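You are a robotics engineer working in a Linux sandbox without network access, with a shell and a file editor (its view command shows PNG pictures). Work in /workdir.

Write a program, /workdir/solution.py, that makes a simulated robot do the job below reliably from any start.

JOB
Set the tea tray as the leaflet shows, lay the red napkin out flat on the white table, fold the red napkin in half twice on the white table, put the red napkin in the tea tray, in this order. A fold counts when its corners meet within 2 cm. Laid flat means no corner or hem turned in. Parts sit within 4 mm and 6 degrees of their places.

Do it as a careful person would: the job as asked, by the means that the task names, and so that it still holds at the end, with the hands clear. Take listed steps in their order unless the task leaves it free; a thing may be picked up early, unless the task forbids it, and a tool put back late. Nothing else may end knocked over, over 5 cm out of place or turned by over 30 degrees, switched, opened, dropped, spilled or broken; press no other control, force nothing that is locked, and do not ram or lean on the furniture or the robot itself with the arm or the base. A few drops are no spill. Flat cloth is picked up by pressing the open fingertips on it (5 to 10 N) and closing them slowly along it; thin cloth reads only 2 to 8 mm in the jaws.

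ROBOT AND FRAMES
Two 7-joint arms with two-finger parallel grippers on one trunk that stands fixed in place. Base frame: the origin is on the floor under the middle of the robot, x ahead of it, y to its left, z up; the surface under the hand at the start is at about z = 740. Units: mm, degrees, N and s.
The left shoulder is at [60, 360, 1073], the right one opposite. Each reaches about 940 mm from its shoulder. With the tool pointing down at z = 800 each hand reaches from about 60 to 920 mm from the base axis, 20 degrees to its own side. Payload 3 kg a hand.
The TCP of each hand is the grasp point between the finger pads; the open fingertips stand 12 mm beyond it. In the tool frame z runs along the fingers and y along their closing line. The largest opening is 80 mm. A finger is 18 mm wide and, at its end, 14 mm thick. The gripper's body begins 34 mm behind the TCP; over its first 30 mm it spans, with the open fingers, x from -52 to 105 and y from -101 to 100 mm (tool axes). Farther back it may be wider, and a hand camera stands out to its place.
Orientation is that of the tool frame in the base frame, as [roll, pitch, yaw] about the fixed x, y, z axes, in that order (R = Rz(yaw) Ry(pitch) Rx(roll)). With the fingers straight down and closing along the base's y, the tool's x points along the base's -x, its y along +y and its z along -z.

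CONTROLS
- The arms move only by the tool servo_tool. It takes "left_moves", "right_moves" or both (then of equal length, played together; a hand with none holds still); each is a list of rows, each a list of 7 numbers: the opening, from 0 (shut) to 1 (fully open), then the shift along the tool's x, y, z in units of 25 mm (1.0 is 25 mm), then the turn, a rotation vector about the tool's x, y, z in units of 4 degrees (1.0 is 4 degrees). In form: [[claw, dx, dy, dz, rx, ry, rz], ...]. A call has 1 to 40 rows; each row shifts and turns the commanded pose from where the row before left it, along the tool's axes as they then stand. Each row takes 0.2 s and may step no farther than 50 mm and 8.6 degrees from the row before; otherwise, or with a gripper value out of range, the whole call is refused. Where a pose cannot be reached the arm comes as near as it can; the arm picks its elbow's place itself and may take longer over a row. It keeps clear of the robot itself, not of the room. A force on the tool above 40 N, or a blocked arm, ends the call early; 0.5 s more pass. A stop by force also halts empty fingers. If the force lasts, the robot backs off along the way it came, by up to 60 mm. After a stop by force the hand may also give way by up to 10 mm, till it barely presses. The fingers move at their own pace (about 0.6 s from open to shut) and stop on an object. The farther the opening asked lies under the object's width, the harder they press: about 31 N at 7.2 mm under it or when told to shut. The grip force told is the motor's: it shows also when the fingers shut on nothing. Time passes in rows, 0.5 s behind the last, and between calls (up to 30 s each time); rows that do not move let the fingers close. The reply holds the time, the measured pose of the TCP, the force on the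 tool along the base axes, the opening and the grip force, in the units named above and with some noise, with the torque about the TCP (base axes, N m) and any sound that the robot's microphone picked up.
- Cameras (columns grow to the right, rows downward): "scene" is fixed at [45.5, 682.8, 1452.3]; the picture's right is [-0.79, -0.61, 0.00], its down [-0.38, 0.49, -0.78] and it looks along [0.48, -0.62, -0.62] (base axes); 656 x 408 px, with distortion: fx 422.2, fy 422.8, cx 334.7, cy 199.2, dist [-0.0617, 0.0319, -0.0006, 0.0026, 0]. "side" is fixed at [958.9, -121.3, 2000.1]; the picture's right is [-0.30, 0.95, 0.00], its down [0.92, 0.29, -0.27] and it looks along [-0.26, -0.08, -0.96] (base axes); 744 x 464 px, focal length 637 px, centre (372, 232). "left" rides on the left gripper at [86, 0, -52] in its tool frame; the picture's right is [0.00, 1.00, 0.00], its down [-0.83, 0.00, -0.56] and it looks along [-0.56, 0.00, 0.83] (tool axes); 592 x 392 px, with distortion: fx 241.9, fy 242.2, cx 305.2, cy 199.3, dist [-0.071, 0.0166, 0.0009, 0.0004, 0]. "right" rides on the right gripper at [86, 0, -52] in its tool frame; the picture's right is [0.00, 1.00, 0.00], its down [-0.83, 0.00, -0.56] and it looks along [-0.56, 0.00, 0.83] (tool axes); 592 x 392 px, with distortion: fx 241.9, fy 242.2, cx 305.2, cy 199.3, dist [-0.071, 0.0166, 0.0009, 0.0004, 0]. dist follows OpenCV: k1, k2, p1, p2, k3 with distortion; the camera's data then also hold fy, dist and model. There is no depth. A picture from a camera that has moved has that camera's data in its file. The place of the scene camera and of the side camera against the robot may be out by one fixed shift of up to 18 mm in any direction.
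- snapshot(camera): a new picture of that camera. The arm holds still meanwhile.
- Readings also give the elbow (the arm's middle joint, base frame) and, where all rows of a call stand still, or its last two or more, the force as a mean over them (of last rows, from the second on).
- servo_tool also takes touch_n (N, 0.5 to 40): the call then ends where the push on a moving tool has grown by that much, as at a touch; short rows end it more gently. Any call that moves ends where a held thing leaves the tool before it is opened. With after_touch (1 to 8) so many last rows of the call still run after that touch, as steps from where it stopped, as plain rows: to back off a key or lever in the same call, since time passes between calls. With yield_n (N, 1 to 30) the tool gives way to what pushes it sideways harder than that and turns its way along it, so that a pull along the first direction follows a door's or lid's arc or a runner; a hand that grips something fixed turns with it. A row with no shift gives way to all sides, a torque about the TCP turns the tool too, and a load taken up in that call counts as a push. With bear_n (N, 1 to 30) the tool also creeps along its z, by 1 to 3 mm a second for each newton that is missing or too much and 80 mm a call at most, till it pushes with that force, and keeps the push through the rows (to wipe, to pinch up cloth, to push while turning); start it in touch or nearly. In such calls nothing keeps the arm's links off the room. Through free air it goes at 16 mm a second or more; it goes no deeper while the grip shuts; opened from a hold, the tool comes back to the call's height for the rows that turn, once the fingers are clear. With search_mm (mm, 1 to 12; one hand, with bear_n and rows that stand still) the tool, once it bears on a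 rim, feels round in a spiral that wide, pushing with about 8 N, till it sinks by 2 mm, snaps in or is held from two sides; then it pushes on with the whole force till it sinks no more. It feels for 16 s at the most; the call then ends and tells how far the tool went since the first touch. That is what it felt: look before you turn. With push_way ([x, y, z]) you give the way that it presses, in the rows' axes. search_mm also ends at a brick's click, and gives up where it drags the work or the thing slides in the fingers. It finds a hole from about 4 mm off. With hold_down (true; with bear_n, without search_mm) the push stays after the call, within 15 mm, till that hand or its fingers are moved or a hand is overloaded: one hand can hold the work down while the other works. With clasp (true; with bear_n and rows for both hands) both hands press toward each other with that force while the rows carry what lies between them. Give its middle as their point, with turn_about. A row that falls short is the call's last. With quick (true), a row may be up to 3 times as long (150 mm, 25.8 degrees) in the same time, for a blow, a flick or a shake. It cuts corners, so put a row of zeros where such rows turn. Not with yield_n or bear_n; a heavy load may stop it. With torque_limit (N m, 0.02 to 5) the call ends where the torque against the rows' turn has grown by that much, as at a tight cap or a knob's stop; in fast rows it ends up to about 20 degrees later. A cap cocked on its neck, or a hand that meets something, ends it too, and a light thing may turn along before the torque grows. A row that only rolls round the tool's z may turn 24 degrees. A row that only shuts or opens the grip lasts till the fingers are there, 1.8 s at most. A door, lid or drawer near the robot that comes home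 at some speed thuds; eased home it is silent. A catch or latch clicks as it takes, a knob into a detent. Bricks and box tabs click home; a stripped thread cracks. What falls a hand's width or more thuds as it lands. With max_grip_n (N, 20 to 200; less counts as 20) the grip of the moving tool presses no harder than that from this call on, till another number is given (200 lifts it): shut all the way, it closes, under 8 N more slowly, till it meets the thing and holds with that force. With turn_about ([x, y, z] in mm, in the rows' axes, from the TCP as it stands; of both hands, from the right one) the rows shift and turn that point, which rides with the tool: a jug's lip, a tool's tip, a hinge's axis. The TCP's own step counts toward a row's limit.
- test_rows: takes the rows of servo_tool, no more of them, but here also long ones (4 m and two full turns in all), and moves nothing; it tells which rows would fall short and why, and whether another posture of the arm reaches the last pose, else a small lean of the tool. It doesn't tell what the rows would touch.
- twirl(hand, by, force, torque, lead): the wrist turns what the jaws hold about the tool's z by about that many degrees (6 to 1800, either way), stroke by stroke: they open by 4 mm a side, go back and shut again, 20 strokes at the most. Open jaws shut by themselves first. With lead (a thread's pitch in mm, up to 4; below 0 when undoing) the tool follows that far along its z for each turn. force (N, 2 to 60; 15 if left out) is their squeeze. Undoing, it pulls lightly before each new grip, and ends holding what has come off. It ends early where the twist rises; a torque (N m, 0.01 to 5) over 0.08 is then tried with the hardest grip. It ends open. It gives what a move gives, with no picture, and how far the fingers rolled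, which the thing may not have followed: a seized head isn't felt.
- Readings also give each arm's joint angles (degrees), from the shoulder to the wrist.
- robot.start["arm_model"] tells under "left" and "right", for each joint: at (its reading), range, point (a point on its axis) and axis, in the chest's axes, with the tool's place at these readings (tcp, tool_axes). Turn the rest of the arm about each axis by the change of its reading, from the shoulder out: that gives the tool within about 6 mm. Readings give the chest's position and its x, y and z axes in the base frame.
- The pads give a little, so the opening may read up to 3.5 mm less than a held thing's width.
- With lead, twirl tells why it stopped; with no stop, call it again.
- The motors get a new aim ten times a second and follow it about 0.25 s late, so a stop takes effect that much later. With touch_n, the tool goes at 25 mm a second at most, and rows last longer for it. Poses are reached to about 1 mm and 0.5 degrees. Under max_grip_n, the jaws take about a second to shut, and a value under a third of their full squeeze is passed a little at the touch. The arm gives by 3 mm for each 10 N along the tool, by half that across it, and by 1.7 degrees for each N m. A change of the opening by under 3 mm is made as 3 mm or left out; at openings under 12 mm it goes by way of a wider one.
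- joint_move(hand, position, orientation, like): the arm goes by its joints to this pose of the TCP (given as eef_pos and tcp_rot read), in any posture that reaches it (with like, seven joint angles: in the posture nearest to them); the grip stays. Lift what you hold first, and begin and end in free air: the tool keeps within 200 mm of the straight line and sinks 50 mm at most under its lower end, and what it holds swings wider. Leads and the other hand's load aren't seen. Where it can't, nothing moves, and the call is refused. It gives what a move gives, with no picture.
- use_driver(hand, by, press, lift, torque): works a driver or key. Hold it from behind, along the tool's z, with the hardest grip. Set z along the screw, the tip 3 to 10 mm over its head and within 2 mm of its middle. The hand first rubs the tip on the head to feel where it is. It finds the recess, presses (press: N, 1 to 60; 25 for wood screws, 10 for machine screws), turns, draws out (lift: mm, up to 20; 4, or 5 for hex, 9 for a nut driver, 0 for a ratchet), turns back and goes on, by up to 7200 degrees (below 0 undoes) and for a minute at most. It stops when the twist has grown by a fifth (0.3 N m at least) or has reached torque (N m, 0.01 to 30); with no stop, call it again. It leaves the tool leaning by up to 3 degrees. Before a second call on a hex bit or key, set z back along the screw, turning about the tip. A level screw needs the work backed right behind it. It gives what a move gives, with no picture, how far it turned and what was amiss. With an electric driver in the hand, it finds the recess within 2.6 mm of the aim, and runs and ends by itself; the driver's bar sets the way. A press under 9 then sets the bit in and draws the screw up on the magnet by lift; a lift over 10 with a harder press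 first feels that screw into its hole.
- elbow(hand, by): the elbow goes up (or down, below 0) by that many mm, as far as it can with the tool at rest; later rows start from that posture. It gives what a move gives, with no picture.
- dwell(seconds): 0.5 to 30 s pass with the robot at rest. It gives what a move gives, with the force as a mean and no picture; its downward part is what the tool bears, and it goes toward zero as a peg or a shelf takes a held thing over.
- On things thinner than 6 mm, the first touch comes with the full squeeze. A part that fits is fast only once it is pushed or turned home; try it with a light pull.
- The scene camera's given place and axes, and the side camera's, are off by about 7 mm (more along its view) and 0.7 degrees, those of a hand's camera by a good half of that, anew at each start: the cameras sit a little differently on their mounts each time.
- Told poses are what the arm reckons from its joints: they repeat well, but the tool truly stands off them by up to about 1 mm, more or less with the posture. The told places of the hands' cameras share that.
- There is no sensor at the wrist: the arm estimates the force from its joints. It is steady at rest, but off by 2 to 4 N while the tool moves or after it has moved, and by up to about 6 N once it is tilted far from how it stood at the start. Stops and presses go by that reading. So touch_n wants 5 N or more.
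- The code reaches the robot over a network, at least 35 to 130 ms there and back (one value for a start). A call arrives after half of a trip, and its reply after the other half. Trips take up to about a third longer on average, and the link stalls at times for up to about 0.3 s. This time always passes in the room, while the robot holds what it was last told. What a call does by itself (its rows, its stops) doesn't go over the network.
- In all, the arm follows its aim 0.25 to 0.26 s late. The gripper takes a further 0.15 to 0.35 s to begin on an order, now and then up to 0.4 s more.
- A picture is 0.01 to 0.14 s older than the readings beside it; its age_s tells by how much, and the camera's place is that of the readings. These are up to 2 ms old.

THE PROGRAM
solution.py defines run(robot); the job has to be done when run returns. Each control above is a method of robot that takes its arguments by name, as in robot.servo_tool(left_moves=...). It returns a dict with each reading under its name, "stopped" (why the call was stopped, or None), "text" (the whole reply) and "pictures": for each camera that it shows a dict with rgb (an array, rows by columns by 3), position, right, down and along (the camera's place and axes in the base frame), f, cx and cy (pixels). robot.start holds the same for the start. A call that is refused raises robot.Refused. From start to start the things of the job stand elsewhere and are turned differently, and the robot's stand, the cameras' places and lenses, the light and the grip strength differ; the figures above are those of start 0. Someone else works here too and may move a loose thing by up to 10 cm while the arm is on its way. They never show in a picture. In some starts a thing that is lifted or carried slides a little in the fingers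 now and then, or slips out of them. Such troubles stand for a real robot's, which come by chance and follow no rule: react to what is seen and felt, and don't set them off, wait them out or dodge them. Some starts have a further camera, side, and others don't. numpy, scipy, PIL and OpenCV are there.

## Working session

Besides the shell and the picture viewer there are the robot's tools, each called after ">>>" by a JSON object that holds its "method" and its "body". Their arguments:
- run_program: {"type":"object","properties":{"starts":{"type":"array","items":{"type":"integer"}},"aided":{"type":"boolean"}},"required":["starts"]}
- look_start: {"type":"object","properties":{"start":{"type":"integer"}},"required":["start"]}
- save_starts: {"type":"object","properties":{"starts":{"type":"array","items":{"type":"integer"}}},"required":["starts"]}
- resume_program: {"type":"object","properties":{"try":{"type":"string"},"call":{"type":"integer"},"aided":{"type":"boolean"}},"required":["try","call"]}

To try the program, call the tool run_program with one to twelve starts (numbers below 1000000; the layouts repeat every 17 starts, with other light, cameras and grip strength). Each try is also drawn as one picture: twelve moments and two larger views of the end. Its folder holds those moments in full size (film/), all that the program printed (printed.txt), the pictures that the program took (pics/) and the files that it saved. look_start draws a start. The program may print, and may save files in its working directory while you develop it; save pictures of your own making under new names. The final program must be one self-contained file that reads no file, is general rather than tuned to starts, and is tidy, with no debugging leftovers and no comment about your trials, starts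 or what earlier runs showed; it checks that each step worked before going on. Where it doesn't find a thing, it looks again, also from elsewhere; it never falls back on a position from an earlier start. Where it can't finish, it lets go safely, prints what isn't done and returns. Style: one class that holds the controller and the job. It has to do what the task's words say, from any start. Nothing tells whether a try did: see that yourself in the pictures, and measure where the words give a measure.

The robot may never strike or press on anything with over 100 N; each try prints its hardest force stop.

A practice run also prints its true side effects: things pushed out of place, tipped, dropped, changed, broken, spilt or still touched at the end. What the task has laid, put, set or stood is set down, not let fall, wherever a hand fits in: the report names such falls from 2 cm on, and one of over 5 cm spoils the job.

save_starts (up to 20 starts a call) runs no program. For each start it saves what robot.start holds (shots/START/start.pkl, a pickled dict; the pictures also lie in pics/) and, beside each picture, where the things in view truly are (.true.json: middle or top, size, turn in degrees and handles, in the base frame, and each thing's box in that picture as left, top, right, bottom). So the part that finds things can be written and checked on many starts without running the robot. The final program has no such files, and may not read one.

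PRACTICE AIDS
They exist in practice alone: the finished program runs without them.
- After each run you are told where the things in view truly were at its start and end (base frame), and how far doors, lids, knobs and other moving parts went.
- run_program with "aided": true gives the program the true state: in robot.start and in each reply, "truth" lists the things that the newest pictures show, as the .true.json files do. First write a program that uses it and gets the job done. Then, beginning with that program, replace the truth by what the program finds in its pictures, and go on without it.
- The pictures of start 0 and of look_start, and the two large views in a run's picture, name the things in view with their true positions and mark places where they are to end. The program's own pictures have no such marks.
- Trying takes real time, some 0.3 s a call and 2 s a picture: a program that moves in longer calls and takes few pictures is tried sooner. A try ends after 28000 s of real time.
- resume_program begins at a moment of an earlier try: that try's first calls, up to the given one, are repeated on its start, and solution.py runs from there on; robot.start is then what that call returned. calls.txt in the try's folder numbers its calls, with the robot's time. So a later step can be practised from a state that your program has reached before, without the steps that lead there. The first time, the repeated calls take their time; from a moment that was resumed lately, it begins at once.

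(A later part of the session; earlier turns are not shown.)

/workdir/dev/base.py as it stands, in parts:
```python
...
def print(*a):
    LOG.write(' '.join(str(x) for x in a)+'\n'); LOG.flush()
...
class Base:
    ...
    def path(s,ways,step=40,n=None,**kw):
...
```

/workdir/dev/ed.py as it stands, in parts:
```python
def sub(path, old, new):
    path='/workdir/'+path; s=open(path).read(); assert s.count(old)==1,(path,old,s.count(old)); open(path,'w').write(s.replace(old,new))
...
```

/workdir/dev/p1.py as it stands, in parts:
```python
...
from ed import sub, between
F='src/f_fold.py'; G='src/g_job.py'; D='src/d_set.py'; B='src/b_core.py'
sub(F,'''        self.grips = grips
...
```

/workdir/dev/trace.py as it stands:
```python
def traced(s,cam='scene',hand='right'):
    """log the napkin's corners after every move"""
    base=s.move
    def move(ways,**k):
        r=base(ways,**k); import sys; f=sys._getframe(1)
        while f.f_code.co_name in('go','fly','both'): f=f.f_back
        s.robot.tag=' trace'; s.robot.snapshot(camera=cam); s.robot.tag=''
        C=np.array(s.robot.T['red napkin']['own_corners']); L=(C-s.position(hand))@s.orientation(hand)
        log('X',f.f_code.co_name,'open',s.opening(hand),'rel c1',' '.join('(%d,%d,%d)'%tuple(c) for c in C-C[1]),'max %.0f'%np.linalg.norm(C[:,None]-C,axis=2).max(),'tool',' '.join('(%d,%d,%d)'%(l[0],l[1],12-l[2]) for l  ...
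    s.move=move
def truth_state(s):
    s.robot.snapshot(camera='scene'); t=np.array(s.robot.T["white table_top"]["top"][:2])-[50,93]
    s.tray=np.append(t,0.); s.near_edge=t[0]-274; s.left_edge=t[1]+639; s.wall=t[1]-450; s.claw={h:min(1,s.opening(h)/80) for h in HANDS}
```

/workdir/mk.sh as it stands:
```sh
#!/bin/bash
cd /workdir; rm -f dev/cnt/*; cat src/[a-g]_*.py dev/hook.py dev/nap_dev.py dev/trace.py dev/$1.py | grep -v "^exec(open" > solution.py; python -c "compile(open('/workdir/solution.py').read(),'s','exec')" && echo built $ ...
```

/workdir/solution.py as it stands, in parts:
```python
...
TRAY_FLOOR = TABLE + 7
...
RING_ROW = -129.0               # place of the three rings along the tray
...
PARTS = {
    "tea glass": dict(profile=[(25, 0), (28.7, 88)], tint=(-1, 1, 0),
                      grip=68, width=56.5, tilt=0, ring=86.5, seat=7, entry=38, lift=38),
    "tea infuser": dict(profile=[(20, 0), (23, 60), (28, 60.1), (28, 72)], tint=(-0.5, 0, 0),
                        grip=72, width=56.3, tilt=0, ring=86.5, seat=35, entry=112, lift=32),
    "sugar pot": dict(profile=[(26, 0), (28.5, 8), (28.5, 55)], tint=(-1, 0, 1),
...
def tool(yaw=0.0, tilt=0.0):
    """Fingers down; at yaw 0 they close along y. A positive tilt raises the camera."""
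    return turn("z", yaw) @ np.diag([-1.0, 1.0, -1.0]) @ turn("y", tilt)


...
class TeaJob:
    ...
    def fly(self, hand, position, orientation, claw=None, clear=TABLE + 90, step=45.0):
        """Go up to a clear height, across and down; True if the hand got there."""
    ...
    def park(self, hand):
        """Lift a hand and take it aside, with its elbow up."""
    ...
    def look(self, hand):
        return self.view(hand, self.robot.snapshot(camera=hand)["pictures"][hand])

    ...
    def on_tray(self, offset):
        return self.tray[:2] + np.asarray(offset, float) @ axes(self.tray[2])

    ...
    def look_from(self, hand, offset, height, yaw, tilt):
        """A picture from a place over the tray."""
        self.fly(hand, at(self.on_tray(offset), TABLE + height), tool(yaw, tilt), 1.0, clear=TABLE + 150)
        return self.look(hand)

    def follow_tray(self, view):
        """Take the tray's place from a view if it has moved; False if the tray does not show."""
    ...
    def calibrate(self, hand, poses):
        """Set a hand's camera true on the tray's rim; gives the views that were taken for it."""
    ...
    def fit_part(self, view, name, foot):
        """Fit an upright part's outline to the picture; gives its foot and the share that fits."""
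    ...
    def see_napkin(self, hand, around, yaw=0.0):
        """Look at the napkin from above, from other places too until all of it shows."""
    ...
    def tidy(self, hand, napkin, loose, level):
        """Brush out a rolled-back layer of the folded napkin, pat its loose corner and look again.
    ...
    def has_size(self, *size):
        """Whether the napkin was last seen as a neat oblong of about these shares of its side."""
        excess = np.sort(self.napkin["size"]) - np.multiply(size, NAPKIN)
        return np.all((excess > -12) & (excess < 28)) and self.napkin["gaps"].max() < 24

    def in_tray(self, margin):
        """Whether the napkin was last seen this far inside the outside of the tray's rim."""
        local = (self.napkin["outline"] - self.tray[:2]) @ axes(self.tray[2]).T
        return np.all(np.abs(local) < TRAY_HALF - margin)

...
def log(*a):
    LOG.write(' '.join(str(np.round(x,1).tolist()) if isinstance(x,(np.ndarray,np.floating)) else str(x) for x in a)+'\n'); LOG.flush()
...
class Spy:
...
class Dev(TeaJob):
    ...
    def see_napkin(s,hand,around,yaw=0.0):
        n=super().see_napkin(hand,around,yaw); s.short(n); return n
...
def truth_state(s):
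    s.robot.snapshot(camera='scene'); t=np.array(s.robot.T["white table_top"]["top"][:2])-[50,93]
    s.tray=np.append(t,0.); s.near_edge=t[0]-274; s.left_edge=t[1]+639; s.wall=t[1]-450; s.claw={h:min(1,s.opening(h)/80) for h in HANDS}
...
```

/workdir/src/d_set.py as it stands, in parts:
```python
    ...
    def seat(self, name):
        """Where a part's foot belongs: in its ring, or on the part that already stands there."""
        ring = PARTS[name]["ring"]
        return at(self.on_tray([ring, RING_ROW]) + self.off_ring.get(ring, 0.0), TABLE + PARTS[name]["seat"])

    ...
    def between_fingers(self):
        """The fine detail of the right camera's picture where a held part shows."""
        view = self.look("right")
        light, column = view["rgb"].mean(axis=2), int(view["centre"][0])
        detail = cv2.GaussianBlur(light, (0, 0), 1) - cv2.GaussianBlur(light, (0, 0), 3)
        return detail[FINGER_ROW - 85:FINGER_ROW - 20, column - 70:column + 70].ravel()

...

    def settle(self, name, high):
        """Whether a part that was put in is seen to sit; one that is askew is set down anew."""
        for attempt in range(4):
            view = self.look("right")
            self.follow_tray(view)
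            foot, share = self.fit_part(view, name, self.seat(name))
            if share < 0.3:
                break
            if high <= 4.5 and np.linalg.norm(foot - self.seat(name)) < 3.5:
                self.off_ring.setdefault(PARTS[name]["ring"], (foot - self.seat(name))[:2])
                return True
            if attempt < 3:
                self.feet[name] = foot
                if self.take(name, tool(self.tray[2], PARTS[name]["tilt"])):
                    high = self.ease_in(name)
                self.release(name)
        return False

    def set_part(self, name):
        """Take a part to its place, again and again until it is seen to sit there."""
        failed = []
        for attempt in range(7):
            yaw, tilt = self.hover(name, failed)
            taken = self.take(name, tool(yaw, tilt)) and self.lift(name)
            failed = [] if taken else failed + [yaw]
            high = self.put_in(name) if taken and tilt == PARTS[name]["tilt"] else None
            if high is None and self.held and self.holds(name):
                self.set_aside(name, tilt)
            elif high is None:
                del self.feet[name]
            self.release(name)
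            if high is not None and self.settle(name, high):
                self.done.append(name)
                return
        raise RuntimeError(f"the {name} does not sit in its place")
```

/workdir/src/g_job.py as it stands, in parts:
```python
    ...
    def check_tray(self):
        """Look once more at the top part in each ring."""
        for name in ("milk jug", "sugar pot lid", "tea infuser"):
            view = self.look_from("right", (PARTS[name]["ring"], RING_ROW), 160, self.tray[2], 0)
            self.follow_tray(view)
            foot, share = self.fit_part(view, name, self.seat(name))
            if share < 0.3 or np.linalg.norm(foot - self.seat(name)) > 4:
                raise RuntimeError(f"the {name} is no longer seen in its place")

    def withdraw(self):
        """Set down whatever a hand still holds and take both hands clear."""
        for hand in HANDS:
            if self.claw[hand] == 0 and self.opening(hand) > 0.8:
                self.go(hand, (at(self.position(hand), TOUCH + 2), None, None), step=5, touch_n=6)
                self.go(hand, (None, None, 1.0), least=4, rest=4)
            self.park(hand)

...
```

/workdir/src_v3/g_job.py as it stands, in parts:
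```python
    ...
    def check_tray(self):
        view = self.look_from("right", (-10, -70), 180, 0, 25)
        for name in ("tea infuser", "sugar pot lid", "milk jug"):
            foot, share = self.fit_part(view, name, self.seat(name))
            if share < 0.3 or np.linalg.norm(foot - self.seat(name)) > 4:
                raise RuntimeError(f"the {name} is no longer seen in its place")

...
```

```bash
cd /workdir && python3 - <<'E'
import sys; sys.path.insert(0,'dev')
from ed import *
sub('src/d_set.py','''    def settle(self, name, high):
''','''    def look_at_ring(self, name):
        return self.look_from("right", (PARTS[name]["ring"], RING_ROW), 160, self.tray[2], 0)

    def track_tray(self, view):
        """Follow the tray and what stands in it, from its far corner if a view shows too little of it."""
        if not self.follow_tray(view):
            self.follow_tray(self.look_at_ring("tea glass"))
        self.feet.update({name: self.seat(name) for name in self.done})

    def settle(self, name, high):
''')
sub('src/d_set.py','''            view = self.look("right")
            self.follow_tray(view)
            foot, share = self.fit_part(view, name, self.seat(name))
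''','''            view = self.look("right")
            self.track_tray(view)
            foot, share = self.fit_part(view, name, self.seat(name))
''')
sub('src/d_set.py','''            if high is not None and self.settle(name, high):
                self.done.append(name)
                return
''','''            if high is None:
                self.track_tray(self.look("right"))
            elif self.settle(name, high):
                self.done.append(name)
                return
''')
sub('src/g_job.py','''        for name in ("milk jug", "sugar pot lid", "tea infuser"):
            view = self.look_from("right", (PARTS[name]["ring"], RING_ROW), 160, self.tray[2], 0)
''','''        for name in ("tea infuser", "sugar pot lid", "milk jug"):
            view = self.look_at_ring(name)
''')
E
cat src/[a-g]_*.py | awk 'length>110'
cat > dev/e60.py <<'E'
def run(robot):
    s=Dev(Spy(robot)); truth_state(s)
    s.done=['tea glass','tea infuser','sugar pot']; s.feet={n:s.seat(n) for n in s.done}
    s.feet['sugar pot lid']=s.seat('sugar pot lid')+[5,0,0]; s.feet['milk jug']=np.array([437,-193,740.])
    s.fly('right',np.array([560,-200,1100.]),tool(0,22),1.0); s.look('right')
    s.calibrate("right", [((-20, -100), 170, -60, 15), ((-10, -70), 180, 0, 25),((-10, -60), 180, 90, 20), ((-130, -140), 240, 0, 20),((-130, 120), 240, 0, 20)])
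    try:
        s.set_part('sugar pot lid'); s.set_part('milk jug'); s.check_tray()
    except RuntimeError as e: log('S FAILED',e)
    s.withdraw()
    print(''.join(l[:150]+'\n' for l in open('log.txt') if l[0] in 'PS' or 'limit' in l))
E
./mk.sh e60; grep -c "def track_tray" solution.py; sed -n 86,96p runs/128_start703/calls.txt
```

```text
built e60
1
86 156.1 s servo_tool
87 156.2 s snapshot
88 157.8 s servo_tool
89 159.9 s servo_tool
90 162.5 s servo_tool
91 162.6 s snapshot
92 164.2 s servo_tool
93 166.2 s servo_tool
94 168.8 s servo_tool
95 168.8 s snapshot
96 170.6 s servo_tool
```

>>> {"method": "resume_program", "body": {"try": "128_start703", "call": 87, "aided": true}}

```text
start 703: the program ran to its end; ended at 230 s after 51 calls; force stops 0; side effects: none; picture: runs/129_start703/film.png
truly, at the start (base frame, mm): tea glass middle [416.0, 10.0, 784.0], turned 124.0 degrees; tea infuser middle [437.0, -465.0, 776.0], turned 53.0 degrees; sugar pot middle [416.0, -356.0, 768.0], turned 29.0 degrees; sugar pot lid middle [424.0, -104.0, 756.0], turned 105.0 degrees; milk jug middle [437.0, -193.0, 774.0], turned 101.0 degrees; red napkin middle [546.0, 213.0, 744.0], its own corners [[584.0, 180.0, 741.0], [671.0, 381.0, 741.0], [512.0, 184.0, 741.0], [416.0, 53.0, 741.0]], 70% lying open; white table top [675.0, -117.0, 740.0], turned 90.0 degrees; tea tray top [625.0, -162.0, 747.0], turned -90.0 degrees; tea tray middle [625.0, -210.0, 750.0], turned -90.0 degrees; leaflet middle [891.0, -251.0, 873.0], turned -87.0 degrees; pizza box lid flap middle [558.0, 540.0, 741.0], turned to 0.0 degrees (shut 90.0, open 0.0)
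truly, at the end (base frame, mm): tea glass middle [710.0, -339.0, 791.0], turned 124.0 degrees; tea infuser middle [711.0, -339.0, 811.0], turned 53.0 degrees; sugar pot middle [624.0, -340.0, 775.0], turned 27.0 degrees; sugar pot lid middle [625.0, -340.0, 811.0], turned -179.0 degrees; milk jug middle [539.0, -339.0, 781.0], turned 102.0 degrees; red napkin middle [546.0, 213.0, 744.0], its own corners [[584.0, 180.0, 741.0], [671.0, 381.0, 741.0], [512.0, 184.0, 741.0], [416.0, 53.0, 741.0]], 70% lying open; white table top [675.0, -117.0, 740.0], turned 90.0 degrees; tea tray top [625.0, -162.0, 747.0], turned -90.0 degrees; pizza box right lid wing middle [441.0, 659.0, 741.0], turned to 0.0 degrees (shut 90.0, open 0.0); pizza box lid middle [558.0, 662.0, 741.0], turned to 0.0 degrees (shut 90.0, open 0.0); pizza box lid flap middle [558.0, 540.0, 741.0], turned to 0.0 degrees (shut 90.0, open 0.0); pizza box left lid wing middle [675.0, 659.0, 741.0], turned to 0.0 degrees (shut 90.0, open 0.0)
truly, parts that move: pizza box lid flap turns from 90 (shut) to 0 (open) degrees: 0 at the start, 0 to 0 on the way, 0 at the end; pizza box right lid wing turns from 90 (shut) to 0 (open) degrees: 0 at the start, 0 to 0 on the way, 0 at the end; pizza box lid turns from 90 (shut) to 0 (open) degrees: 0 at the start, 0 to 0 on the way, 0 at the end; pizza box left lid wing turns from 90 (shut) to 0 (open) degrees: 0 at the start, 0 to 0 on the way, 0 at the end
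P hover sugar pot lid [631.2, -338.7, 796.0] err [5.2, 0.3, 2.0] (0, 0) clear 8

P sits sugar pot lid True high 2.0 RETAKEN off [-0.5, -0.4] true [0.0, -1.0, -1.0] 0

P hover milk jug [435.7, -192.1, 740.0] err [-1.3, 0.9, 0.0] (0, 0) clear 50

P sits milk jug True high 0.1 RETAKEN off [-0.4, 0.1] true [0.5, 0.0, 0.0] 0
```

```bash
cd /workdir && cat > dev/e58.py <<'E'
def run(robot):
    s=Dev(Spy(robot)); truth_state(s)
    s.napkin=s.see_napkin('right',s.on_tray([-20,48]))
    print(len(s.napkin['ridges']),s.in_tray(18))
    s.napkin=s.tidy('right',s.napkin,1,TRAY_FLOOR+4)
    print(len(s.napkin['ridges']),s.in_tray(0),s.has_size(.5,.5),''.join(l[:150]+'\n' for l in open('log.txt') if l[0] in 'N' or 'STOP' in l))
    s.park('right')
E
./mk.sh e58; grep -c "s.in_tray(18)" solution.py
```

```text
built e58
1
```

>>> {"method": "resume_program", "body": {"try": "124_start522", "call": 243, "aided": true}}

```text
start 522: the program ran to its end; ended at 531 s after 15 calls; force stops 0; side effects: none; picture: runs/130_start522/film.png
truly, at the start (base frame, mm): tea glass middle [501.0, -24.0, 784.0], turned 87.0 degrees; tea infuser middle [470.0, -502.0, 776.0], turned -30.0 degrees; sugar pot middle [420.0, -335.0, 768.0], turned 45.0 degrees; sugar pot lid middle [414.0, -101.0, 756.0], turned 109.0 degrees; milk jug middle [423.0, -228.0, 774.0], turned 96.0 degrees; red napkin middle [651.0, 157.0, 744.0], its own corners [[678.0, 115.0, 741.0], [816.0, 285.0, 741.0], [609.0, 139.0, 741.0], [481.0, 39.0, 741.0]], 70% lying open; white table top [675.0, -167.0, 740.0], turned 90.0 degrees; tea tray top [625.0, -212.0, 747.0], turned -90.0 degrees; tea tray middle [625.0, -260.0, 750.0], turned -90.0 degrees; leaflet middle [874.0, -157.0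, 873.0], turned -90.0 degrees
truly, at the end (base frame, mm): tea glass middle [712.0, -390.0, 791.0], turned 87.0 degrees; tea infuser middle [712.0, -389.0, 811.0], turned -30.0 degrees; sugar pot middle [624.0, -390.0, 775.0], turned 14.0 degrees; sugar pot lid middle [625.0, -389.0, 811.0], turned 153.0 degrees; milk jug middle [540.0, -389.0, 781.0], turned 96.0 degrees; red napkin middle [616.0, -188.0, 750.0], its own corners [[538.0, -112.0, 749.0], [546.0, -109.0, 749.0], [547.0, -116.0, 753.0], [543.0, -120.0, 748.0]], 27% lying open; white table top [675.0, -167.0, 740.0], turned 90.0 degrees; tea tray top [625.0, -212.0, 747.0], turned -90.0 degrees; pizza box right lid wing middle [440.0, 609.0, 741.0], turned to 0.0 degrees (shut 90.0, open 0.0); pizza box right back ear middle [431.0, 740.0, 741.0], turned to 0.0 degrees (shut 90.0, open 0.0); pizza box lid middle [558.0, 613.0, 741.0], turned to 0.0 degrees (shut 90.0, open 0.0); pizza box back wall middle [558.0, 740.0, 741.0], turned to -0.0 degrees (shut 90.0, open 0.0); pizza box lid flap middle [558.0, 490.0, 741.0], turned to 0.0 degrees (shut 90.0, open 0.0); pizza box right side middle [430.0, 872.0, 741.0], turned to 0.0 degrees (shut 90.0, open 0.0); pizza box middle [558.0, 872.0, 741.0], turned -180.0 degrees; pizza box left lid wing middle [675.0, 609.0, 741.0], turned to 0.0 degrees (shut 90.0, open 0.0)
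truly, parts that move: pizza box right lid wing turns from 90 (shut) to 0 (open) degrees: 0 at the start, 0 to 0 on the way, 0 at the end; pizza box right back ear turns from 90 (shut) to 0 (open) degrees: 0 at the start, 0 to 0 on the way, 0 at the end; pizza box lid turns from 90 (shut) to 0 (open) degrees: 0 at the start, 0 to 0 on the way, 0 at the end; pizza box back wall turns from 90 (shut) to 0 (open) degrees: -0 at the start, -0 to -0 on the way, -0 at the end; pizza box lid flap turns from 90 (shut) to 0 (open) degrees: 0 at the start, 0 to 0 on the way, 0 at the end; pizza box right side turns from 90 (shut) to 0 (open) degrees: 0 at the start, 0 to 0 on the way, 0 at the end; pizza box left lid wing turns from 90 (shut) to 0 (open) degrees: 0 at the start, 0 to 0 on the way, 0 at the end
517 True
0 True True N c[-5. 67.] yaw 0.0 size [165. 166.] gap 8 | [ 547 -108](-9,-4,9) (0,0,9) (1,-51,39) (-3,-12,8) top 786.0 max 59

N c[-3. 67.] yaw 0.5 size [171. 167.] gap 12 | [ 546 -109](-8,-3,9) (0,0,9) (1,-7,13) (-3,-11,8) top 763.0 max 11

N c[-3. 67.] yaw 0.0 size [170. 168.] gap 10 | [ 546 -109](-8,-3,9) (0,0,9) (1,-7,13) (-3,-11,8) top 763.0 max 11
```

```bash
cd /workdir && cat src/[a-g]_*.py > solution.py && wc -l solution.py && awk 'length>110' solution.py | head; python3 -c "import solution; print('ok')" && cp solution.py dev/clean_v5.py && rm -rf src_v7 && cp -r src src_v7; grep -n "log(\|open(\|truth\|Dev" solution.py
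```

```text
1317 solution.py
ok
217:        logs = np.log(cv2.GaussianBlur(view["rgb"], (0, 0), 0.8) + 0.02)
535:        images = [np.log(cv2.GaussianBlur(view["rgb"], (0, 0), 0.7) + 0.1) for view in views]
886:        light = np.log(view["rgb"].sum(axis=2) + 0.02)
```

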